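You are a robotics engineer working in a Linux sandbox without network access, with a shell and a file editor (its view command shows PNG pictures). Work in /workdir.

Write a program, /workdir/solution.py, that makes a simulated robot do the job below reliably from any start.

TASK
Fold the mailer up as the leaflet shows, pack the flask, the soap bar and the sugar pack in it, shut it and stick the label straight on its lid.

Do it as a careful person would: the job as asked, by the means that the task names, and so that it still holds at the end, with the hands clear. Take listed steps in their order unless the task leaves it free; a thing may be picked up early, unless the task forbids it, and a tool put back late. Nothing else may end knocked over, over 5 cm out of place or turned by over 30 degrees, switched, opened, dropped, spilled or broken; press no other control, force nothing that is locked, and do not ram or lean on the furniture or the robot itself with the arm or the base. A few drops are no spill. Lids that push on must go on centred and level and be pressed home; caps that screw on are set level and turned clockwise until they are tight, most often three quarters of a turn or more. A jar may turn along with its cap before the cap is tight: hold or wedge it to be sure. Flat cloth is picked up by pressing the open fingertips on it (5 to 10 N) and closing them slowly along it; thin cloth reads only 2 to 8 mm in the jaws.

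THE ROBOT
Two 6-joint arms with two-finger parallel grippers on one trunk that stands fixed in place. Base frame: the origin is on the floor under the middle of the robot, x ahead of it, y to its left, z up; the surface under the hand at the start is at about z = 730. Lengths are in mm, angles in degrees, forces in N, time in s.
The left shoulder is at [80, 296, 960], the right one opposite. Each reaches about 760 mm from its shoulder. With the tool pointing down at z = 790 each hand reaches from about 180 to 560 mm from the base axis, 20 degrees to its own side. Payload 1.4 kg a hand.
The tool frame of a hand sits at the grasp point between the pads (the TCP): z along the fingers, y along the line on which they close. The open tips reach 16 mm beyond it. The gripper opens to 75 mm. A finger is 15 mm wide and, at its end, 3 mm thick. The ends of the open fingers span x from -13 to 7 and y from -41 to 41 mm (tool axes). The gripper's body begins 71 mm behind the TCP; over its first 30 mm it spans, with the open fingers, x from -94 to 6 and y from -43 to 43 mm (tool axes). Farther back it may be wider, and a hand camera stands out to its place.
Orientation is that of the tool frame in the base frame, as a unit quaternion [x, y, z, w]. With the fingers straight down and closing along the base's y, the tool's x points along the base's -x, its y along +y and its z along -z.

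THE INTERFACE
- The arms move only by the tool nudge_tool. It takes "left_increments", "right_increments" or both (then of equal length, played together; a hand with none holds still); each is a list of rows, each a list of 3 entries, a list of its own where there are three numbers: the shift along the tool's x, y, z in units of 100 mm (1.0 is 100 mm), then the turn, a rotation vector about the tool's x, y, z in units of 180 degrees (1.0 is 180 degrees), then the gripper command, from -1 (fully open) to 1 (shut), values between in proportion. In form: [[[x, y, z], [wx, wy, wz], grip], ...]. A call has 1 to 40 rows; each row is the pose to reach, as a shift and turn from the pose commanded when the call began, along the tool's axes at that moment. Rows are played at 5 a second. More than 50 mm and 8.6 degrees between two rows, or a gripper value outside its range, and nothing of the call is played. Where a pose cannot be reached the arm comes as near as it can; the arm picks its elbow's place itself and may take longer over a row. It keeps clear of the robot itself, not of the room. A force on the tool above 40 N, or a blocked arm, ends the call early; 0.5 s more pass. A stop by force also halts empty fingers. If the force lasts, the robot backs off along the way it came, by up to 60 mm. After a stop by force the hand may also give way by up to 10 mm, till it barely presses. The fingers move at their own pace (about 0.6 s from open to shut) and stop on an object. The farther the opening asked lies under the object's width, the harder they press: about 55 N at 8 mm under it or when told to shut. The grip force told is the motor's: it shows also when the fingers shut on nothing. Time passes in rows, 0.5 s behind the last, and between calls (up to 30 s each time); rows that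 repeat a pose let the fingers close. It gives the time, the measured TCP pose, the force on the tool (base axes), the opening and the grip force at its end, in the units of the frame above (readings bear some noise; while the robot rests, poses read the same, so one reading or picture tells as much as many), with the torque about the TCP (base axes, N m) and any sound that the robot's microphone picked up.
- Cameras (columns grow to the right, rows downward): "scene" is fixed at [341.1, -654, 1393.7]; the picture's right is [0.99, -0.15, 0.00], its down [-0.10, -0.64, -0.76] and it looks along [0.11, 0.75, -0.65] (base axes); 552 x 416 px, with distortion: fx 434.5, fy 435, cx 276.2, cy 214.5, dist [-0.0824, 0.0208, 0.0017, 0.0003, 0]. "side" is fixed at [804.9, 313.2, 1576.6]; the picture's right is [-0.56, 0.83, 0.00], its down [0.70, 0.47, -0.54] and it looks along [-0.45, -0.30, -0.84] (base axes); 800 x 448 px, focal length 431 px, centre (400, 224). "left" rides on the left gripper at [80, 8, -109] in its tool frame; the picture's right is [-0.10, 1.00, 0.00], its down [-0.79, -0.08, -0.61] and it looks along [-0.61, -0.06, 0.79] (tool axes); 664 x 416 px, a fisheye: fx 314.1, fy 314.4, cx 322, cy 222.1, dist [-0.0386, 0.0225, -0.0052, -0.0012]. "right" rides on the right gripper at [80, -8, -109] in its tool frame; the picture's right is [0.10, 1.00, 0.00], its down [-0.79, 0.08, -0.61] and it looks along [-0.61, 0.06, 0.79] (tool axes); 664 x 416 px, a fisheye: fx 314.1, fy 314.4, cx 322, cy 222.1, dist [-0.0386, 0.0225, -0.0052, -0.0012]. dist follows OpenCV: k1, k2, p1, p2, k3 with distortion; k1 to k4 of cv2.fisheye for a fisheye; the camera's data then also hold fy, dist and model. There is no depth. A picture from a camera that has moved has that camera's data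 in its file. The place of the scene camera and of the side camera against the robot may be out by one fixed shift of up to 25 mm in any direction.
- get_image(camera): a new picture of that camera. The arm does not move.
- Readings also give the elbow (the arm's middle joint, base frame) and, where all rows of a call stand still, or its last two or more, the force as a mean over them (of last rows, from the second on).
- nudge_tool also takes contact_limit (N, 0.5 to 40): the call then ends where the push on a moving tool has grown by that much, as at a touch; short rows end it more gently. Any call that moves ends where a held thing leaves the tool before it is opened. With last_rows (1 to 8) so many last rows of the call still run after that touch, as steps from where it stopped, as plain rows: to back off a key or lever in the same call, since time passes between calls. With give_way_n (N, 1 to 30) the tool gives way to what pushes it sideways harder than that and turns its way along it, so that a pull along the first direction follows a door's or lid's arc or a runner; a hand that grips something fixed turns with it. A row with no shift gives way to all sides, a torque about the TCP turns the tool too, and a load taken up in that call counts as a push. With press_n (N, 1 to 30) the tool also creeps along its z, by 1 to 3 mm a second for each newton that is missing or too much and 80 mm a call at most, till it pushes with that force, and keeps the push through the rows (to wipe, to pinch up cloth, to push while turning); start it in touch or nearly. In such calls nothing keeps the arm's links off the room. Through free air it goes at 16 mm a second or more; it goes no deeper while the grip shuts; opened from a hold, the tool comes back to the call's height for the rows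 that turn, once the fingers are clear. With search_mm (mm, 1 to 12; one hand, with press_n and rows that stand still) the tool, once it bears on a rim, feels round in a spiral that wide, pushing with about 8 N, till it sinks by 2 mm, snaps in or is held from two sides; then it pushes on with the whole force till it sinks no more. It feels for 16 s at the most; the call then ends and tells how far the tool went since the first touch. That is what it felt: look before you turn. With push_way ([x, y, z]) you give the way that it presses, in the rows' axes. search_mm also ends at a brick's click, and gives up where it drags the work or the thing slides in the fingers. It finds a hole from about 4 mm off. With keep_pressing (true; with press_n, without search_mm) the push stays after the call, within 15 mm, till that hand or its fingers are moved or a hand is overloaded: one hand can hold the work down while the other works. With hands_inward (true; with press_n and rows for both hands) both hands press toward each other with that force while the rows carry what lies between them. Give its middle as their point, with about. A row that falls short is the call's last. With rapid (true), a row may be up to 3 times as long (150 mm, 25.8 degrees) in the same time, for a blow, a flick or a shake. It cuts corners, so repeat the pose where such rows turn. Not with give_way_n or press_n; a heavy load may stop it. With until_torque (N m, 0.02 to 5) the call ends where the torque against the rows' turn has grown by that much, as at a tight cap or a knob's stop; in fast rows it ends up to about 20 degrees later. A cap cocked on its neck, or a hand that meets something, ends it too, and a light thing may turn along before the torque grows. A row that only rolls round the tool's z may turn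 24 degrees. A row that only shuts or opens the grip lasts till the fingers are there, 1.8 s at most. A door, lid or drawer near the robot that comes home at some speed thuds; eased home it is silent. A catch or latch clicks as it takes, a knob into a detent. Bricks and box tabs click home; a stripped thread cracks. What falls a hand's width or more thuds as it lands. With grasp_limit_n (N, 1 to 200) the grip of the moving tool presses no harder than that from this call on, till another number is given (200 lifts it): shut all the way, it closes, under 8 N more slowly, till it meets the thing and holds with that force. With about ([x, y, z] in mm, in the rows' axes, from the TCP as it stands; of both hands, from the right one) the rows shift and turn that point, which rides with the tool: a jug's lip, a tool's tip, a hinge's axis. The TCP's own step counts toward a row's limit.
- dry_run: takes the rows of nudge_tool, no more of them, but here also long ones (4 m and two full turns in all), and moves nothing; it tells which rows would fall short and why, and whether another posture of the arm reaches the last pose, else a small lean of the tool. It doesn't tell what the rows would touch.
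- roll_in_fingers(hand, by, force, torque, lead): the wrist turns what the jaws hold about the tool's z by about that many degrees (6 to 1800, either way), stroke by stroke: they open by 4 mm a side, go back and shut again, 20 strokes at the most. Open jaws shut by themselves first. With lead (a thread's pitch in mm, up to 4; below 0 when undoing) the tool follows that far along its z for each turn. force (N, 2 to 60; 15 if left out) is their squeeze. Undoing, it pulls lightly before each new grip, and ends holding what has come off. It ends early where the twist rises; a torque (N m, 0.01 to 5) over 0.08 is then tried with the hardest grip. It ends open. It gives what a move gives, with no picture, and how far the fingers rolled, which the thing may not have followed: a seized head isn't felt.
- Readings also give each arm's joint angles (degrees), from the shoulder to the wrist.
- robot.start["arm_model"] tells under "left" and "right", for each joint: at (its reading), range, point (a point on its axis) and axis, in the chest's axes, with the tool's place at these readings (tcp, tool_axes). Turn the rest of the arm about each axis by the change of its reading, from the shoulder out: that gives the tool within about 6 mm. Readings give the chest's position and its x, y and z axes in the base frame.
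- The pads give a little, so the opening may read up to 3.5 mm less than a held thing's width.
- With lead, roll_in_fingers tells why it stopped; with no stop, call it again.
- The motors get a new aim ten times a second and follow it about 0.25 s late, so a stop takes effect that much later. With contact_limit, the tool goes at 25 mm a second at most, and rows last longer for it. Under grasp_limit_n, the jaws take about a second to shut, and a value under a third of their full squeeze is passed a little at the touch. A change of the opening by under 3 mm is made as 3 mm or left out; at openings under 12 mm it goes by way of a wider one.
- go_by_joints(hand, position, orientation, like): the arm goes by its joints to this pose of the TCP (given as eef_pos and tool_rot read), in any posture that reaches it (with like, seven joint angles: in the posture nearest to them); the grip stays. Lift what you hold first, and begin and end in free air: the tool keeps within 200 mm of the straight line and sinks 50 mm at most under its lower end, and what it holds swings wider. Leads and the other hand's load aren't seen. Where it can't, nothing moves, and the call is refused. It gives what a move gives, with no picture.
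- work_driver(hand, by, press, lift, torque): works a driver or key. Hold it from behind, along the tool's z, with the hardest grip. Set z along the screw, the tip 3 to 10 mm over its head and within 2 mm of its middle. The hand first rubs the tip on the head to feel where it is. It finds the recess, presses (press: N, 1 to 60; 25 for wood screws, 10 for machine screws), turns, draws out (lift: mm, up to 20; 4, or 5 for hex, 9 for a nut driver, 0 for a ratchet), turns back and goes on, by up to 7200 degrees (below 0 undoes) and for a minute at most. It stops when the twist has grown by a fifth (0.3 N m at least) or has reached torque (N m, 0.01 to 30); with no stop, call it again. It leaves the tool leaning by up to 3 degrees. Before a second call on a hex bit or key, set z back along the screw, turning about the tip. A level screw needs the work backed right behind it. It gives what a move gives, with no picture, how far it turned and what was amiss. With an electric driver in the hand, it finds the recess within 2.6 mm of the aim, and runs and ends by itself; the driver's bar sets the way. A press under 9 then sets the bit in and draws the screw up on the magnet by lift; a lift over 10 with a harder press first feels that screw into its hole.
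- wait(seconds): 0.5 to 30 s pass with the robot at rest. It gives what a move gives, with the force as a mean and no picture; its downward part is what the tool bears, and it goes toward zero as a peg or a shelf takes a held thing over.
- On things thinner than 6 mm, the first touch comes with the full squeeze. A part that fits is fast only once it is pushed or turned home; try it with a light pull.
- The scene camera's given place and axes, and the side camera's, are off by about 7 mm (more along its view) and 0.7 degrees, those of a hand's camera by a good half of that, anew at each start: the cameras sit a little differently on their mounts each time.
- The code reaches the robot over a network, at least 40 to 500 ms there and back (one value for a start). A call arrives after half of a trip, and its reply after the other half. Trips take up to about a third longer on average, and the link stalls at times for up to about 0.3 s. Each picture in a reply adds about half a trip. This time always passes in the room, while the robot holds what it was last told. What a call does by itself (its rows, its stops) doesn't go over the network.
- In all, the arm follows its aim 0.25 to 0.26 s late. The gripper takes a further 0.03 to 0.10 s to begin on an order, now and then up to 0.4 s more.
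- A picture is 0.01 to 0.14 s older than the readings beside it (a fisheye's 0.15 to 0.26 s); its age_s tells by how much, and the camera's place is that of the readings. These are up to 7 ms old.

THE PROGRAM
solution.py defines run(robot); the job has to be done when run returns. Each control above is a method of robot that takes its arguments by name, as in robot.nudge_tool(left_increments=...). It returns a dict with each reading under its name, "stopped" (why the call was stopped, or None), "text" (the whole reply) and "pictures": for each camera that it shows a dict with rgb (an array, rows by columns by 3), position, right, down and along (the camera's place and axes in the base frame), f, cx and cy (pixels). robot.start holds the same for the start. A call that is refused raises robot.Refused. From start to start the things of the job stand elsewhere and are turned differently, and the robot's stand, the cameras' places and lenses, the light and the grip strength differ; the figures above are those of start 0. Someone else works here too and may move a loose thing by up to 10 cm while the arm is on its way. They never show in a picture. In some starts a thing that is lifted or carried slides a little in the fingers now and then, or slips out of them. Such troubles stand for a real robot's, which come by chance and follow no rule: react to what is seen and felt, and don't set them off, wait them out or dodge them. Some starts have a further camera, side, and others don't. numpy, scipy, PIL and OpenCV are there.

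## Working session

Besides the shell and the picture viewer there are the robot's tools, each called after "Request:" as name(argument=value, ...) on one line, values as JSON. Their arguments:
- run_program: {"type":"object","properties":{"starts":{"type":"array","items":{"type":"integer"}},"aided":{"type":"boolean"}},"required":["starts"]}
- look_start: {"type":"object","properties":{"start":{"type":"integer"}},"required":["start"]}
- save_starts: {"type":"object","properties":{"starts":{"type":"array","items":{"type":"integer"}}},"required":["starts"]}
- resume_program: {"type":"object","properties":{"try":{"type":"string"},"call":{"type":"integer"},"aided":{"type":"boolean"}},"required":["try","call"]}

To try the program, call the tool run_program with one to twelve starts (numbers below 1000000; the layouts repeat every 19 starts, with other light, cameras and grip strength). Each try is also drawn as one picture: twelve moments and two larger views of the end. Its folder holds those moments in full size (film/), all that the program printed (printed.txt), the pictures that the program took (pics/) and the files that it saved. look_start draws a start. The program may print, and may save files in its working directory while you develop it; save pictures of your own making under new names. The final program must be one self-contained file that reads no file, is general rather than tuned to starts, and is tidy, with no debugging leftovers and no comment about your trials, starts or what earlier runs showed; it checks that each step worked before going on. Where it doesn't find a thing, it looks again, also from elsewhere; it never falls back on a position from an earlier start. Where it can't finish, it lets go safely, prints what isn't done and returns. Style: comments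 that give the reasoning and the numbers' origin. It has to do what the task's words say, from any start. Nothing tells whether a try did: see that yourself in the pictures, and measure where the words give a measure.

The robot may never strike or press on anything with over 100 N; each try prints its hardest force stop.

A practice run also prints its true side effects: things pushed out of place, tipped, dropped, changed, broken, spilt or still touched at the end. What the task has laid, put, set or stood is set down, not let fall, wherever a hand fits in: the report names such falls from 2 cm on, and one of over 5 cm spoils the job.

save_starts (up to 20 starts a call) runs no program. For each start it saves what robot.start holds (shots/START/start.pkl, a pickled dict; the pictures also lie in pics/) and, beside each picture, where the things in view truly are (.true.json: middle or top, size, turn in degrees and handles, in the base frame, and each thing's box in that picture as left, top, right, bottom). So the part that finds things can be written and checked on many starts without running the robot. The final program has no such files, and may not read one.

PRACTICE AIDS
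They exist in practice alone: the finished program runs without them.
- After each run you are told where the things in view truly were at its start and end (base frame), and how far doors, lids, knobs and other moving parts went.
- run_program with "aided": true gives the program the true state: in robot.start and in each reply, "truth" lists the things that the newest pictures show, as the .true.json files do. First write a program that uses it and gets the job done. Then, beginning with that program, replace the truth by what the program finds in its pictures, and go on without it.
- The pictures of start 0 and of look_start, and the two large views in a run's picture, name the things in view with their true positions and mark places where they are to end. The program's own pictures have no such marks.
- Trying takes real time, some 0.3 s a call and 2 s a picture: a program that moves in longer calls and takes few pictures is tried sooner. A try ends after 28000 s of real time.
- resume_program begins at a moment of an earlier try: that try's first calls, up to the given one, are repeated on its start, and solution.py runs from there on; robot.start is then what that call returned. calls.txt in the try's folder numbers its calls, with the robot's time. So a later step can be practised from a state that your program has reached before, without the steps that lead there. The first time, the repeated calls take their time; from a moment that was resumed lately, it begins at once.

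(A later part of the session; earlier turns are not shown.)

View /workdir/runs/045_start12/film.png

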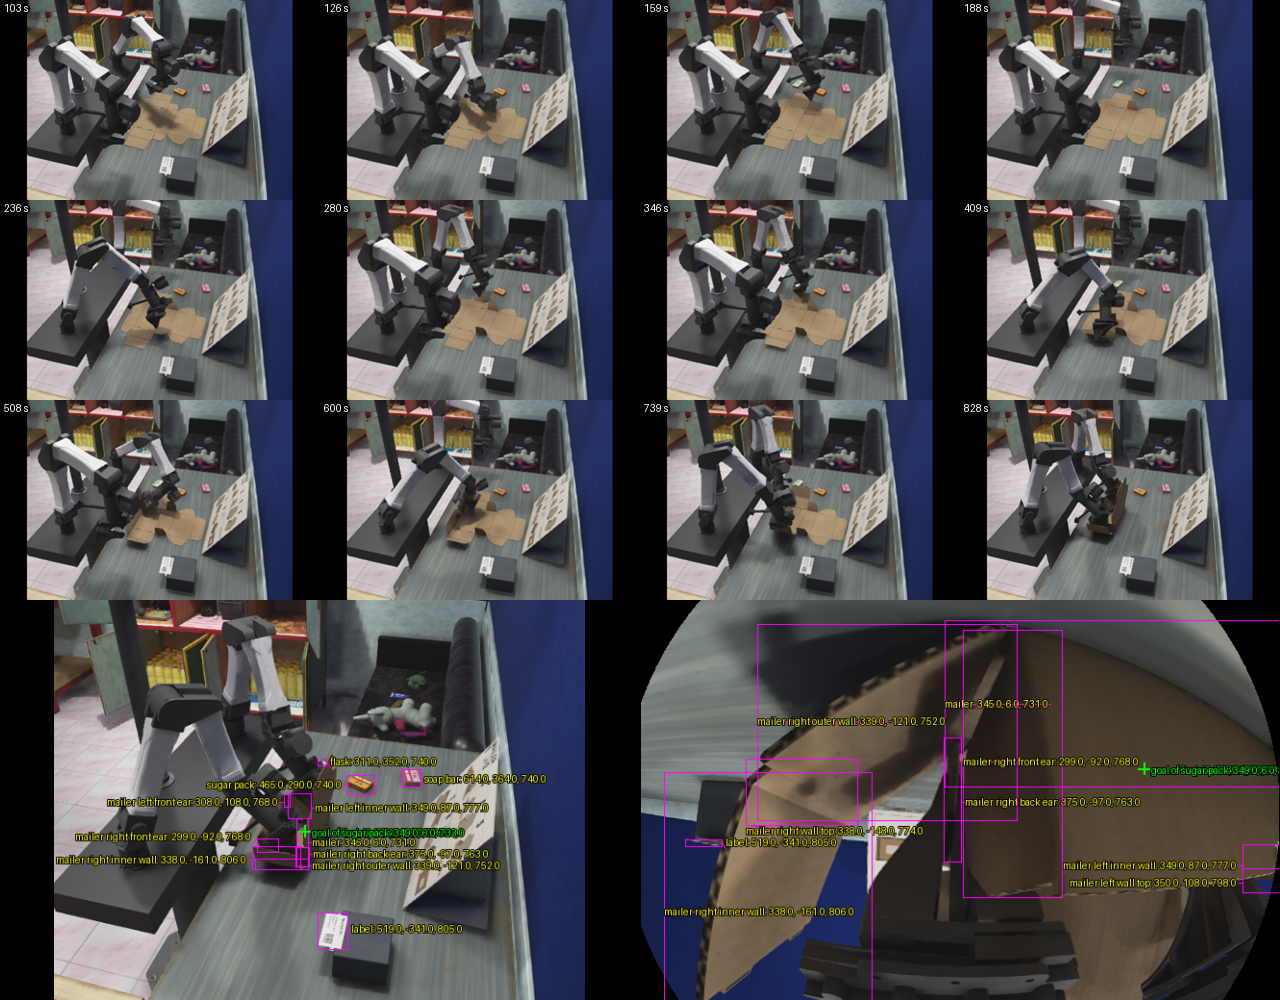

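```bash
cd /workdir && cat >> tools/lib.py <<'E'
def nearest(b,hand,T,opening,angles=None,n=3):
    """which panels are nearest to which part of the hand (tool coords)"""
    true=b.posture(hand,T,opening)[1]; out=[]
    for name in PANELS:
        pts=card_points(b.tracker.M,{**b.tracker.angles,**(angles or {})},[name]); dd=cKDTree(pts).query(true[:,:3])[0]-true[:,3]-1.5; k=dd.argmin()
        out.append((dd[k],name,apply(inv(T),true[k,:3]).round().astype(int).tolist()))
    return ' '.join(f'{nm}:{d:.0f}{p}' for d,nm,p in sorted(out)[:n])
def states(run):
    """(call, true angles, extras, reply) after each call"""
    L=log(run); n0=int(open(glob.glob(f'/workdir/runs/{run:03d}_*/solution.py')[0]).read().split('\nN0 = ')[-1].split('\n')[0]); st={}; out={}
    names={'mailer front wall': 'front', 'mailer back wall': 'back', 'mailer lid': 'lid', 'mailer tuck flap': 'tuck'}
    for s in HANDS: names.update({f'mailer {s} {a}': f'{s} {c}' for a, c in (('inner wall', 'inner'), ('outer wall', 'outer'), ('wall top', 'top'), ('front ear', 'front ear'), ('back ear', 'back ear'), ('lid wing', 'wing'))})
    for i,(nm,kw,r,ex) in enumerate(L):
        for t in r.get('truth') or []:
            if t['name'] in names: st[names[t['name']]]=t['now']
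        out[n0+i]=(dict(st),ex,r,nm,kw)
    return out
E
python3 - <<'E'
import sys; sys.path.insert(0,'tools')
from lib import *
b=up(bot_from(45,'end')); S=states(45); a=b.arms['left']
for n in range(332,338):
    st,ex,r,nm,kw=S[n]; q=np.array(r['left_joint angles'])[Arm.USED]; T=a.true_pose(q,0)
    print(n,'lag',(ex['left']['told']-q).round(1),'F',r['left_force'],nearest(b,'left',T,r['left_grip_width'],{**st,'front':73},4), 'fw',st['front'])
print([t for t in S[337][2]['truth'] if 'front' in t['name']][:3])
E
```

```text
332 lag [-7.2  2.6  0.1  2.2 -5.8 -5.2] F [2.2, 2.6, -5.0] left inner:2[6, -28, 16] left top:11[6, -26, 16] left outer:17[6, -26, 16] left front ear:26[6, -26, 16] fw 73.0
333 lag [-5.1 -5.   1.5  6.3 -2.6 -6. ] F [-1.8, 4.2, 5.7] left inner:3[2, -29, 16] left outer:3[6, 32, 16] left back ear:5[6, 29, 16] left front ear:15[6, 29, 16] fw 73.0
334 lag [ -8.7  12.2   3.  -21.7 -16.9   8.4] F [-1.5, 2.3, -4.4] left inner:1[6, -29, 16] left outer:2[6, 32, 16] left back ear:4[2, 29, 16] left top:15[-8, 29, 4] fw 73.0
335 lag [ -9.2   2.6   7.4 -19.1 -20.2   5.6] F [-3.7, 5.2, 3.9] left outer:-1[6, 18, 16] left back ear:2[6, 18, 16] left inner:4[2, -18, 16] left top:8[-15, 18, -2] fw 73.0
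336 lag [ -4.5   0.4   5.4  -8.5 -11.    1.3] F [-6.2, 8.2, 11.3] left outer:-0[6, 15, -2] left top:1[-11, 15, -2] left back ear:2[-2, 15, 16] left inner:3[2, -15, 16] fw 73.0
337 lag [-1.6  1.4  2.6 -2.5 -4.  -0.7] F [-6.1, 6.8, 11.4] left outer:-1[6, 14, -2] left top:-0[-11, 14, -2] left back ear:1[-1, 14, 4] left inner:2[-8, 14, -10] fw 73.0
[{'name': 'mailer left front ear', 'centre': [308.0, 108.0, 768.0], 'handles': [[329.0, 107.0, 770.0]], 'moves': 'turns', 'axis': [0.28, -0.01, -0.96], 'pivot': [282.0, 109.0, 763.0], 'now': 89.4, 'shut_open': [90.0, 0.0]}, {'name': 'mailer right front ear', 'centre': [299.0, -92.0, 768.0], 'handles': [[320.0, -94.0, 770.0]], 'moves': 'turns', 'axis': [-0.28, 0.01, 0.96], 'pivot': [273.0, -91.0, 763.0], 'now': 88.7, 'shut_open': [90.0, 0.0]}]
```

```bash
cd /workdir && python3 - <<'E'
import sys; sys.path.insert(0,'tools')
from lib import *
for run,rng in ((41,list(range(189,196))+list(range(200,207))),(45,range(239,245))):
    b=up(bot_from(run,'end')); S=states(run)
    for n in rng:
        st,ex,r,nm,kw=S[n]
        if nm!='nudge_tool': continue
        h='right'; set_state(b,ex); a=b.arms[h]; q=np.array(r[h+'_joint angles'])[Arm.USED]; T=inv(b.tracker.M)@a.true_pose(q,0); G=inv(b.tracker.M)@a.true_pose(ex[h]['goal'],0); w=r[h+'_grip_width']
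        c=[t for t in r['truth'] if t['name']=='mailer']
        print(n,'fw',st['front'],'w',w,round(37.5*(1-kw[h+'_increments'][-1][2]),1),'f',r[h+'_grip_force'],apply(T,[5,w/2,16]).round(),apply(T,[5,-w/2,16]).round(),'goal',apply(G,[5,w/2,16]).round(),apply(G,[5,-w/2,16]).round(),'z',T[:3,2].round(2),c[0]['centre'] if c else '',r[h+'_force'])
E
```

```text
189 fw 67.7 w 74.9 75.0 f 0.1 [ 55. -93.  17.] [ 56. -18.  17.] goal [ 55. -88.  20.] [ 55. -14.  20.] z [-0.49 -0.   -0.87] [352.0, 12.0, 732.0] [1.6, 0.2, 3.3]
190 fw 67.7 w 74.9 75.0 f 0.1 [ 53. -89.   2.] [ 54. -15.   2.] goal [ 55. -88.   2.] [ 55. -14.   2.] z [-0.5   0.01 -0.87] [352.0, 12.0, 731.0] [0.1, 1.0, 3.8]
191 fw 67.7 w 74.9 75.0 f 0.0 [ 55. -92.   1.] [ 55. -17.   0.] goal [ 55. -88.   2.] [ 55. -14.   2.] z [-0.5  -0.   -0.87] [352.0, 12.0, 731.0] [-0.2, -0.8, 14.6]
192 fw 74.7 w 60.2 59.5 f 0.2 [ 55. -77.   2.] [ 55. -17.   1.] goal [ 55. -73.   2.] [ 55. -13.   2.] z [-0.5  -0.02 -0.87] [352.0, 12.0, 731.0] [-4.2, -3.4, 15.6]
193 fw 137.7 w 15.4 16.9 f 4.5 [ 54. -38.  13.] [ 54. -27.   1.] goal [ 55. -25.  13.] [ 55. -14.   3.] z [-0.49 -0.64 -0.6 ] [354.0, 12.0, 731.0] [-9.5, -2.0, 12.3]
194 fw 77.1 w 74.2 75.0 f 0.1 [ 54. -95.  35.] [ 54. -28.   3.] goal [ 55. -82.  31.] [ 55. -14.   2.] z [-0.5  -0.37 -0.78] [357.0, 11.0, 731.0] [4.2, 2.1, 3.4]
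195 fw 77.0 w 74.6 75.0 f 0.1 [ 51. -87.  82.] [ 51. -12.  83.] goal [ 55. -88.  80.] [ 55. -14.  80.] z [-0.51  0.02 -0.86] [357.0, 10.0, 732.0] [4.0, 2.3, 0.2]
200 fw 77.0 w 74.6 75.0 f 0.0 [ 52. -85.  19.] [ 52. -10.  20.] goal [ 55. -84.  20.] [ 55. -10.  20.] z [-0.5   0.01 -0.86] [357.0, 10.0, 732.0] [1.6, 0.1, 3.6]
201 fw 77.0 w 74.6 75.0 f 0.1 [ 51. -84.   3.] [51. -9.  4.] goal [ 55. -84.   2.] [ 55. -10.   2.] z [-0.5   0.01 -0.86] [357.0, 10.0, 732.0] [0.3, -0.2, 3.3]
202 fw 77.0 w 74.9 75.0 f 0.7 [ 53. -88.   1.] [ 53. -13.   0.] goal [ 55. -84.   2.] [55. -9.  2.] z [-0.5  -0.   -0.87] [357.0, 10.0, 731.0] [0.3, 0.5, 11.2]
203 fw 77.0 w 63.4 63.6 f 0.1 [ 54. -77.   2.] [ 54. -13.   1.] goal [ 55. -73.   2.] [55. -9.  2.] z [-0.49 -0.01 -0.87] [356.0, 10.0, 731.0] [-4.8, -2.2, 14.1]
204 fw 136.6 w 15.4 17.5 f 1.5 [ 53. -41.  18.] [ 53. -31.   7.] goal [ 55. -21.  14.] [ 55. -10.   3.] z [-0.49 -0.65 -0.58] [356.0, 10.0, 731.0] [-0.9, -0.3, 2.1]
205 fw 138.5 w 16.0 17.5 f 5.4 [ 53. -33.  13.] [ 53. -22.   1.] goal [ 55. -21.  14.] [ 55. -10.   3.] z [-0.48 -0.65 -0.59] [362.0, 11.0, 731.0] [-7.9, 0.3, 13.0]
206 fw 80.6 w 74.6 75.0 f 0.0 [ 55. -89.  34.] [ 54. -21.   3.] goal [ 55. -78.  31.] [ 55. -10.   2.] z [-0.51 -0.37 -0.78] [364.0, 9.0, 731.0] [3.6, 1.6, 5.8]
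239 fw 67.6 w 74.9 75.0 f 0.1 [ -56. -108.   19.] [-56. -33.  19.] goal [ -55. -108.   20.] [-55. -33.  20.] z [-0.5  -0.   -0.87] [352.0, 8.0, 732.0] [0.9, 1.2, 2.6]
240 fw 67.6 w 74.9 75.0 f 0.0 [ -56. -107.    3.] [-56. -32.   3.] goal [ -55. -108.    2.] [-55. -33.   2.] z [-0.5   0.   -0.86] [352.0, 8.0, 731.0] [-0.3, 0.0, 3.0]
241 fw 67.6 w 74.9 75.0 f 0.2 [ -53. -109.    1.] [-53. -34.   1.] goal [ -55. -108.    2.] [-55. -33.   2.] z [-0.5  -0.01 -0.87] [352.0, 8.0, 731.0] [-1.7, -1.6, 12.9]
242 fw 76.4 w 41.0 40.4 f 0.1 [-53. -77.   2.] [-53. -36.   1.] goal [-55. -73.   2.] [-55. -32.   2.] z [-0.49 -0.03 -0.87] [351.0, 8.0, 731.0] [-4.0, -2.9, 15.8]
243 fw 128.7 w 16.0 16.8 f 0.2 [-54. -55.  13.] [-54. -44.   2.] goal [-55. -44.  14.] [-55. -33.   2.] z [-0.49 -0.64 -0.59] [351.0, 8.0, 731.0] [-10.3, -3.1, 13.4]
244 fw 72.0 w 74.6 75.0 f 0.1 [ -54. -113.   36.] [-55. -46.   4.] goal [ -55. -102.   31.] [-55. -33.   2.] z [-0.5  -0.38 -0.78] [352.0, 7.0, 731.0] [4.3, 3.3, 5.2]
```

```bash
cd /workdir && python3 - <<'E'
s=open('src/fold.py').read()
s=s.replace("""            steps = [(0, min(edge, behind + 14), 0), (tilt, shut, 0)]
""","""            # The tilt comes before the closing: near the crease the outer tip would need so much force that the inner one slid.
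            wide = behind * cos(tilt) + np.sqrt(max((0.7 * length) ** 2 - (behind * sin(tilt)) ** 2, 0))
            steps = [(0, min(edge, behind + 14), 0), (tilt, wide, 0), (tilt, shut, 0)]
""")
s=s.replace("""        for T, opening in self.roll_path(side, *option):
            self.go(side, T, opening=[opening], speed=6, grasp_limit_n=30)
""","""        for k, (T, opening) in enumerate(self.roll_path(side, *option)):
            self.go(side, T, opening=[opening], speed=6, grasp_limit_n=30, push=-3 * UP if k > 3 else None)
""")
open('src/fold.py','w').write(s)
s=open('exp/common.py').read()
s=s.replace("if changed or d.verbose: d.say('look', name, n,","if changed or d.verbose or not n: d.say('look', name, n,")
open('exp/common.py','w').write(s)
E
cat > exp/f4.py <<'E'
def experiment(d):
    aid(); b = upgrade(d.restore())
    b.fold_flat('front', 84, 168); d.mark('front')
    for side in HANDS:
        b.hold_front(other(side)); b.fold_front_ear(side); d.mark(side); b.crease_side(side); b.let_go(other(side))
    d.mark('creased')
    b.park('right'); b.raise_back('right'); d.mark('back'); d.verbose = True
    b.roll('left')
E
python3 tools/build.py f4 45 sides && python3 tools/mock.py 12 | tail -4
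```

```text
resume 045_start12 call 188
[288] the left back ear (5, 85) 0.51
[296] the right back ear (41, 85) 0.1
[306] the left side (20, -20) 0.01
mock ok, calls 128, 6 s
```

Request:
resume_program(try="045_start12", call=188, aided=true)

```text
start 12: the program ran to its end; ended at 708 s after 107 calls; force stops 0; side effects: none; picture: runs/046_start12/film.png
truly, at the start (base frame, mm): mailer middle [333.0, 29.0, 731.0], turned -96.0 degrees; flask middle [311.0, 352.0, 740.0], turned 73.0 degrees; mailer inside top [337.0, 28.0, 733.0], turned -96.0 degrees; soap bar middle [614.0, 364.0, 740.0], turned 105.0 degrees; sugar pack middle [465.0, 290.0, 740.0], turned -25.0 degrees; label middle [519.0, -341.0, 805.0], turned -88.0 degrees; mailer left inner wall middle [355.0, 231.0, 731.0], turned to 0.0 degrees (shut 90.0, open 0.0); mailer right front ear middle [231.0, -87.0, 731.0], turned to -0.0 degrees (shut 90.0, open 0.0); mailer right outer wall middle [318.0, -106.0, 731.0], turned to -0.0 degrees (shut 90.0, open 0.0); mailer front wall middle [243.0, 38.0, 731.0], turned to 0.0 degrees (shut 90.0, open 0.0); mailer left wall top middle [351.0, 197.0, 731.0], turned to 0.0 degrees (shut 90.0, open 0.0); mailer right wall top middle [315.0, -140.0, 731.0], turned to 0.0 degrees (shut 90.0, open 0.0); mailer right inner wall middle [311.0, -174.0, 731.0], turned to 0.0 degrees (shut 90.0, open 0.0); mailer left outer wall middle [347.0, 163.0, 731.0], turned to -0.0 degrees (shut 90.0, open 0.0); mailer right back ear middle [408.0, -106.0, 731.0], turned to 0.0 degrees (shut 90.0, open 0.0); mailer back wall middle [423.0, 19.0, 731.0], turned to -0.0 degrees (shut 90.0, open 0.0)
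truly, at the end (base frame, mm): mailer middle [351.0, 7.0, 732.0], turned -94.0 degrees; flask middle [311.0, 352.0, 740.0], turned 73.0 degrees; mailer inside top [355.0, 6.0, 733.0], turned -94.0 degrees; soap bar middle [614.0, 364.0, 740.0], turned 105.0 degrees; sugar pack middle [465.0, 290.0, 740.0], turned -25.0 degrees; label middle [519.0, -341.0, 805.0], turned -88.0 degrees; mailer front wall middle [288.0, 11.0, 763.0], turned to 83.3 degrees (shut 90.0, open 0.0); mailer right front ear middle [280.0, -115.0, 761.0], turned to -1.1 degrees (shut 90.0, open 0.0); mailer right outer wall middle [342.0, -128.0, 732.0], turned to 0.0 degrees (shut 90.0, open 0.0); mailer right wall top middle [340.0, -163.0, 732.0], turned to 1.0 degrees (shut 90.0, open 0.0); mailer right back ear middle [433.0, -104.0, 757.0], turned to 77.5 degrees (shut 90.0, open 0.0); mailer right inner wall middle [339.0, -190.0, 752.0], turned to 39.7 degrees (shut 90.0, open 0.0); mailer back wall middle [441.0, 1.0, 732.0], turned to -0.0 degrees (shut 90.0, open 0.0); mailer left front ear middle [296.0, 137.0, 761.0], turned to -1.1 degrees (shut 90.0, open 0.0); mailer left outer wall middle [359.0, 141.0, 732.0], turned to 0.0 degrees (shut 90.0, open 0.0); mailer left back ear middle [446.0, 108.0, 757.0], turned to 75.3 degrees (shut 90.0, open 0.0)
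truly, parts that move: mailer left inner wall turns from 90 (shut) to 0 (open) degrees: 0 at the start, 0 to 69.3 on the way, 32.6 at the end; mailer right front ear turns from 90 (shut) to 0 (open) degrees: -0 at the start, -9.7 to -0 on the way, -1.1 at the end; mailer right outer wall turns from 90 (shut) to 0 (open) degrees: -0 at the start, -0 to -0 on the way, 0 at the end; mailer front wall turns from 90 (shut) to 0 (open) degrees: 0 at the start, 0 to 141.2 on the way, 83.3 at the end; mailer left wall top turns from 90 (shut) to 0 (open) degrees: 0 at the start, -0.2 to 0.3 on the way, -0.2 at the end; mailer right wall top turns from 90 (shut) to 0 (open) degrees: 0 at the start, -0.3 to 11.7 on the way, 1 at the end; mailer right inner wall turns from 90 (shut) to 0 (open) degrees: 0 at the start, 0 to 81.2 on the way, 39.7 at the end; mailer left outer wall turns from 90 (shut) to 0 (open) degrees: -0 at the start, -0 to 0.1 on the way, 0 at the end
```

```bash
cd /workdir && python3 tools/lg.py 46
```

```text
[188] the front panel ('left', 55, 1, 30, 45) 0.98
[200] look left 281 346 [366 10 -94] {'front': 22} M352,8,732 -94 fw=3 lbe=75 liw=33 rbe=78
[200] the front panel ('left', 55, 1, 30, 45) 0.9
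[211] look left 278 348 [364 10 -94] {'front': 24} M350,7,732 -94 fw=23
[211] the front panel ('left', 55, 1, 30, 45) 0.96
[222] look left 285 347 [366 10 -94] {'front': 37} M353,8,732 -94 fw=37
[222] the front panel ('right', 55, -1, 30, 45) 1.0
[235] look right 160 238 [367 11 -94] {'front': 79} M354,8,732 -94 fw=66
[235] the front panel ('right', -55, -1, 30, 45) 1.0
[247] look right 238 345 [366 10 -94] {'front': 89} M354,7,732 -94 fw=76 riw=40
[247] the front panel ('right', -55, -1, 30, 45) 1.0
[259] look right 230 360 [366 10 -94] {'front': 91} fw=80
[259] the front panel ('right', -55, -1, 30, 45) 1.0
[271] look right 220 360 [366 10 -94] {'front': 91} M353,7,732 -94 fw=82
[271] the front panel ('right', -55, -1, 30, 45) 1.0
[283] look right 228 361 [364 9 -94] {'front': 91} M352,7,732 -94
[283] the front panel ('right', -55, -1, 30, 45) 1.0
[295] look right 230 361 [363 10 -94] {'front': 91} M351,7,732 -94
[295]   File "solution.py", line 1205, in experiment
    b.fold_flat('front', 84, 168); d.mark('front')
  File "solution.py", line 982, in fold_flat
    raise Failure(f'the {name} panel does not stay up')
<run_path>.Failure: the front panel does not stay up
[295] MARK end
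```

```bash
cd /workdir && cat > tools/tips.py <<'E'
import sys; sys.path.insert(0,'/workdir/tools')
from lib import *
run,h,lo,hi=int(sys.argv[1]),sys.argv[2],int(sys.argv[3]),int(sys.argv[4]); keys=sys.argv[5].split(',')
b=up(bot_from(run,'end')); S=states(run)
for n in range(lo,hi+1):
    st,ex,r,nm,kw=S[n]
    if nm!='nudge_tool': continue
    set_state(b,ex); a=b.arms[h]; q=np.array(r[h+'_joint angles'])[Arm.USED]; T=inv(b.tracker.M)@a.true_pose(q,0); G=inv(b.tracker.M)@a.true_pose(ex[h]['goal'],0); w=r[h+'_grip_width']
    I=lambda v:str(np.round(v).astype(int).tolist()).replace(' ','')
    print(n,[st.get(k) for k in keys],'w',w,'f',r[h+'_grip_force'],I(apply(T,[5,w/2,16])),I(apply(T,[5,-w/2,16])),'off',I(apply(T,TIP)-apply(G,TIP)),f'{gap(T,G)[1]:.0f}deg','F',I(r[h+'_force']))
E
python3 tools/tips.py 46 right 240 258 front
```

```text
240 [65.9] w 74.9 f 0.0 [54,-90,3] [54,-15,3] off [-1,0,1] 0deg F [1,0,4]
241 [65.9] w 74.9 f 0.9 [57,-93,2] [57,-18,1] off [2,-3,-1] 1deg F [2,2,10]
242 [75.2] w 57.6 f 0.3 [57,-77,2] [57,-20,1] off [2,-4,-1] 1deg F [-5,-3,16]
243 [102.7] w 62.4 f 0.0 [56,-59,46] [56,-15,2] off [1,1,-1] 0deg F [-6,-2,13]
244 [138.6] w 17.9 f 4.6 [58,-39,15] [58,-27,2] off [3,-11,0] 3deg F [-10,-2,13]
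245 [75.7] w 74.6 f 0.2 [57,-95,35] [57,-28,4] off [2,-12,3] 3deg F [4,1,4]
246 [75.7] w 74.9 f 0.1 [52,-87,85] [52,-12,86] off [-3,3,6] 1deg F [4,3,-1]
248 [75.7] w 74.9 f 0.0 [55,-81,79] [55,-6,79] off [0,1,-1] 0deg F [-5,-3,0]
250 [75.7] w 74.9 f 0.1 [57,-85,38] [57,-11,37] off [2,-4,0] 1deg F [1,0,3]
251 [75.7] w 74.9 f 0.1 [54,-80,20] [54,-5,20] off [-1,1,0] 0deg F [-1,1,3]
252 [75.7] w 74.9 f 0.0 [54,-82,4] [53,-8,3] off [-1,-1,1] 0deg F [0,0,3]
253 [75.7] w 74.9 f 0.1 [57,-86,1] [57,-11,0] off [2,-4,-1] 1deg F [0,0,14]
254 [75.6] w 65.9 f 0.1 [57,-76,2] [57,-11,1] off [2,-4,-1] 1deg F [-4,-3,16]
255 [109.6] w 61.8 f 0.0 [56,-49,45] [57,-5,1] off [1,1,-1] 1deg F [-7,-2,14]
256 [141.2] w 17.6 f 5.9 [58,-30,19] [58,-18,5] off [3,-12,4] 4deg F [-4,0,13]
257 [80.4] w 74.2 f 0.2 [56,-85,35] [56,-18,3] off [1,-10,3] 2deg F [4,1,5]
258 [80.4] w 74.6 f 0.1 [55,-80,83] [55,-5,83] off [0,1,3] 1deg F [5,3,-2]
```

```bash
cd /workdir && cat > exp/f4.py <<'E'
def experiment(d):
    aid(); b = upgrade(d.restore())
    for side in HANDS:
        b.hold_front(other(side)); b.fold_front_ear(side); d.mark(side); b.crease_side(side); b.let_go(other(side))
    d.mark('creased')
    b.park('right'); b.raise_back('right'); d.mark('back'); d.verbose = True
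    b.roll('left')
E
python3 tools/build.py f4 46 end && python3 tools/mock.py 12 | tail -4
```

```text
resume 046_start12 call 295
[347] the left back ear (5, 85) 0.58
[355] the right back ear (41, 85) 0.09
[365] the left side (20, -20) 0.01
mock ok, calls 80, 5 s
```

Request:
resume_program(try="046_start12", call=295, aided=true)

```text
start 12: the program ran to its end; ended at 925 s after 80 calls; force stops 0; side effects: po box right front ear is still touched; po box left front ear is still touched; po box right back ear is still touched; po box left roll is still touched; po box left inner is still touched; picture: runs/047_start12/film.png
truly, at the start (base frame, mm): mailer middle [333.0, 29.0, 731.0], turned -96.0 degrees; flask middle [311.0, 352.0, 740.0], turned 73.0 degrees; mailer inside top [337.0, 28.0, 733.0], turned -96.0 degrees; soap bar middle [614.0, 364.0, 740.0], turned 105.0 degrees; sugar pack middle [465.0, 290.0, 740.0], turned -25.0 degrees; label middle [519.0, -341.0, 805.0], turned -88.0 degrees; mailer left inner wall middle [355.0, 231.0, 731.0], turned to 0.0 degrees (shut 90.0, open 0.0); mailer right front ear middle [231.0, -87.0, 731.0], turned to -0.0 degrees (shut 90.0, open 0.0); mailer right outer wall middle [318.0, -106.0, 731.0], turned to -0.0 degrees (shut 90.0, open 0.0); mailer front wall middle [243.0, 38.0, 731.0], turned to 0.0 degrees (shut 90.0, open 0.0); mailer left wall top middle [351.0, 197.0, 731.0], turned to 0.0 degrees (shut 90.0, open 0.0); mailer right wall top middle [315.0, -140.0, 731.0], turned to 0.0 degrees (shut 90.0, open 0.0); mailer right inner wall middle [311.0, -174.0, 731.0], turned to 0.0 degrees (shut 90.0, open 0.0); mailer left outer wall middle [347.0, 163.0, 731.0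], turned to -0.0 degrees (shut 90.0, open 0.0); mailer right back ear middle [408.0, -106.0, 731.0], turned to 0.0 degrees (shut 90.0, open 0.0); mailer back wall middle [423.0, 19.0, 731.0], turned to -0.0 degrees (shut 90.0, open 0.0)
truly, at the end (base frame, mm): mailer middle [352.0, -6.0, 732.0], turned -93.0 degrees; flask middle [311.0, 352.0, 740.0], turned 73.0 degrees; soap bar middle [614.0, 364.0, 740.0], turned 105.0 degrees; sugar pack middle [465.0, 290.0, 740.0], turned -25.0 degrees; label middle [519.0, -341.0, 805.0], turned -88.0 degrees; mailer right back ear middle [378.0, -108.0, 763.0], turned to 88.3 degrees (shut 90.0, open 0.0); mailer left outer wall middle [359.0, 117.0, 756.0], turned to 51.1 degrees (shut 90.0, open 0.0); mailer left front ear middle [319.0, 101.0, 766.0], turned to 78.9 degrees (shut 90.0, open 0.0); mailer left wall top middle [360.0, 139.0, 784.0], turned to 10.8 degrees (shut 90.0, open 0.0); mailer right outer wall middle [344.0, -135.0, 751.0], turned to 34.9 degrees (shut 90.0, open 0.0); mailer left inner wall middle [358.0, 118.0, 808.0], turned to 75.1 degrees (shut 90.0, open 0.0); mailer right front ear middle [307.0, -105.0, 767.0], turned to 86.3 degrees (shut 90.0, open 0.0); mailer right wall top middle [343.0, -163.0, 771.0], turned to -0.7 degrees (shut 90.0, open 0.0); mailer left back ear middle [390.0, 94.0, 762.0], turned to 87.2 degrees (shut 90.0, open 0.0); mailer right inner wall middle [342.0, -178.0, 801.0], turned to 32.3 degrees (shut 90.0, open 0.0); mailer right lid wing middle [402.0, -124.0, 854.0], turned to 0.7 degrees (shut 90.0, open 0.0)
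truly, parts that move: mailer left inner wall turns from 90 (shut) to 0 (open) degrees: 0 at the start, 0 to 75.1 on the way, 75.1 at the end; mailer right front ear turns from 90 (shut) to 0 (open) degrees: -0 at the start, -9.7 to 159.6 on the way, 86.3 at the end; mailer right outer wall turns from 90 (shut) to 0 (open) degrees: -0 at the start, -0 to 83.6 on the way, 34.9 at the end; mailer front wall turns from 90 (shut) to 0 (open) degrees: 0 at the start, 0 to 141.2 on the way, 80.8 at the end; mailer left wall top turns from 90 (shut) to 0 (open) degrees: 0 at the start, -1.4 to 11.3 on the way, 10.8 at the end; mailer right wall top turns from 90 (shut) to 0 (open) degrees: 0 at the start, -0.7 to 1.3 on the way, -0.7 at the end; mailer right inner wall turns from 90 (shut) to 0 (open) degrees: 0 at the start, 0 to 40.2 on the way, 32.3 at the end; mailer left outer wall turns from 90 (shut) to 0 (open) degrees: -0 at the start, -0 to 85 on the way, 51.1 at the end
```

```bash
cd /workdir && python3 tools/lg.py 47
```

```text
[295] the front wall (72, 34) 1.0
[301] the left front ear (90, 30) 1.0
[307] look left 293 499 [370 6 -95] {'left front ear': 81} M355,2,732 -95 fw=82 lfe=87 liw=32 rbe=78 riw=40
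[307] MARK left
[307] the left inner wall (15, 12) 0.88
[318] look left 331 490 [370 8 -95] {'left outer': 45, 'left inner': 32} M354,5,733 -95 t1 liw=27 low=42
[320] the front wall (72, 34) 1.0
[327] the right front ear (90, 30) 1.0
[333] look right 282 477 [372 10 -93] {'right front ear': 81} M356,8,732 -93 lbe=75 rfe=86
[333] MARK right
[333] the right inner wall (15, 12) 1.0
[344] look right 340 490 [370 11 -93] {'right outer': 45, 'right inner': 40} M355,7,733 -93 t1 riw=32 row=41
[346] MARK creased
[347] the left back ear (0, 85) 1.0
[355] look left 180 289 [359 12 -94] {'back': 46, 'left back ear': 85} M345,8,731 -93 bw=41 lbe=85
[355] the right back ear (46, 85) 0.25
[365] look right 0 299 [359 9 -93] {'back': 89, 'right back ear': 85} M342,8,732 -92 lbe=86 rbe=86 row=35
[365] MARK back
[365] the left side (35, 5) -0.16
[367] look left 160 320 [360 13 -92] {} M343,7,731 -92 bw=91 low=24
[368] l [-196 2 69][-214 2 44] f0.0 M343,7,732 -92 liw=26
[369] l [-143 0 70][-163 -0 42] f0.1 M344,7,731 -92 low=34
[370] l [-116 14 90][-146 15 49] f0.0 M352,-4,732 -94 low=42
[371] l [-98 27 89][-131 28 43] f1.0 M361,-23,734 -95 t1 low=36 rbe=90 rfe=89
[372] l [-67 -1 60][-112 -2 25] f0.0 M351,-6,731 -94 liw=47 low=53 lwt=4 rbe=88 rfe=86
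[373] l [-78 -4 36][-122 -4 24] f27.4 M351,-6,732 -94 liw=62 lwt=9
[374] l [-89 -4 23][-132 -3 22] f27.2 lfe=78 liw=74 low=48 lwt=11
[375] l [-90 -4 24][-133 -3 26] f26.7 M352,-6,732 -93 low=51
[375] MARK end
```

```bash
cd /workdir && python3 - <<'E'
s=open('src/fold.py').read()
s=s.replace("        return self.rate(hand, keys) - (45 - tilt) / 100\n","        return self.rate(hand, keys, cards=[card] * 3) - (45 - tilt) / 100\n")
s=s.replace("def rate_prise(self, name, peak, hand,","def rate_prise(self, name, peak, card, hand,")
s=s.replace("""        hand, along, way, pitch, tilt = self.choose(
            self.prise_options(name), lambda *option: self.rate_prise(name, peak, *option), f'the {name} panel')""","""        card = self.card({name: 0})
        hand, along, way, pitch, tilt = self.choose(
            self.prise_options(name), lambda *option: self.rate_prise(name, peak, card, *option), f'the {name} panel')""")
s=s.replace("""                    speed=10 if squeeze and k else 5, hold=1 if squeeze and k else 5)
""","""                    speed=10 if squeeze and k else 5, hold=1 if k else 5)
        if peak > 120:
            self.read(self.robot.wait(seconds=3))           # the longer a crease is held, the more of it stays
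""")
s=s.replace("(-25, 0, 25, 50, 75, 100, 120, 140, 160)]","(-25, 0, 25, 50, 75, 100, 125, 155, 185)]")
s=s.replace("self.go(side, *poses[1:], speed=8, hold=4)\n        self.go(side, *poses[-2:1:-1]","self.go(side, *poses[1:], speed=8, hold=15)\n        self.go(side, *poses[-2:1:-1]").replace("changed={name: sprung(150)}","changed={name: sprung(172)}")
old=s[s.index("    def crease_side(self"):s.index("    def raise_back(self")]
new='''    def crease_side(self, side):
        """Swing a side up once by its inner wall, since lying flat it would be caught under the ears. Then break
        the crease of the narrow top strip, which else stays straight while the soft one beside it takes the bend."""
        chain, s = [f'{side} {part}' for part in ('outer', 'top', 'inner')], SIDES[side]
        rest = self.tracker.angles[chain[2]]

        def way(pitch, X, *stops):
            angles = np.vstack([np.linspace(a, b, 6) for a, b in zip(stops, stops[1:])])
            return [self.pinch_pose(chain[2], (s * X, 0), 90 + s * (90 - pitch), s, dict(zip(chain, row))) for row in angles]

        def swing(pitch):
            return way(pitch, 210, (0, 0, rest), (95, 0, 5))

        def bend(pitch, top):
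            # The pads cover both the inner wall and the strip: their tips are at the strip's far crease.
            return way(pitch, 173, (90, 0, 0), (40, top, 0))

        def rating(pitch, top):
            first = swing(pitch)[0]
            keys = [(first @ pose([0, 0, -65]), 30), (first, 30), (swing(pitch)[-1], 3), (bend(pitch, top)[-1], 3)]
            return self.rate(side, keys, self.posture(other(side))) - (100 - top) / 100

        pitch, top = self.choose([(pitch, top) for top in (100, 85, 70) for pitch in (10, 25, 0)], rating, f'the {side} side')
        self.pinch(side, lambda: swing(pitch)[0], 30)
        self.go(side, *swing(pitch)[1:], speed=8, hold=12)
        self.go(side, swing(pitch)[-1], opening=12, hold=0)
        poses = bend(pitch, top)
        self.go(side, poses[0], speed=8)
        self.go(side, poses[0], opening=0, grasp_limit_n=18, hold=6)
        self.go(side, *poses[1:], speed=8, hold=12)
        self.go(side, *way(pitch, 173, (40, top, 0), (42, sprung(top), 0))[1:], speed=12, hold=0)
        self.let_go(side, 25, 90)
        self.look(side, moved=4, changed=dict(zip(chain, (42, sprung(top - 10), 10))))

'''
s=s.replace(old,new)
s=s.replace("((other(holder), 0, 48), (holder, 46, 91))","((other(holder), 0, 50), (holder, 44, 87))")
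s=s.replace("for ear in (74, 62, 85) for more","for ear in (88, 82) for more")
s=s.replace("[(T @ pose([0, 0, -65]), 45), (T, 45), (place(slant, ear, end), 3)]","[(T @ pose([0, 0, -65]), 30), (T, 30), (place(slant, ear, end), 3)]").replace("self.tracker.angles['back']), 45)","self.tracker.angles['back']), 30)")
s=s.replace("                self.let_go(other(hand))","                self.let_go(other(hand), 25)")
open('src/fold.py','w').write(s)
E
cat > exp/f4.py <<'E'
def experiment(d):
    aid(); b = upgrade(d.restore())
    b.fold_flat('left back ear', 88, 178); b.fold_flat('right back ear', 88, 178); d.mark('ears')
    for side in HANDS:
        b.hold_front(other(side)); b.fold_front_ear(side); d.mark(side); d.verbose = True; b.crease_side(side); d.verbose = False; b.let_go(other(side))
    d.mark('creased')
    b.park('right'); b.raise_back('right'); d.mark('back'); d.verbose = True
    b.roll('left')
E
python3 tools/build.py f4 46 end && python3 tools/mock.py 12 | tail -14
```

```text
resume 046_start12 call 295
[295] the left back ear panel ('left', np.float64(86.0), -1, 15, 30) 0.85
[309] the right back ear panel ('left', np.float64(-86.0), 1, 15, 38) 0.02
  File "solution.py", line 984, in fold_flat
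    self.prise(name, peak)
  File "solution.py", line 963, in prise
    self.travel(hand, place(0, 75, 80)[0], 75)
  File "solution.py", line 808, in travel
    raise Failure(f'the {hand} hand cannot reach that far (joints {end.round()})')
sol.Failure: the left hand cannot reach that far (joints [ 46.  77.  16.  78. 101.  40.])
```

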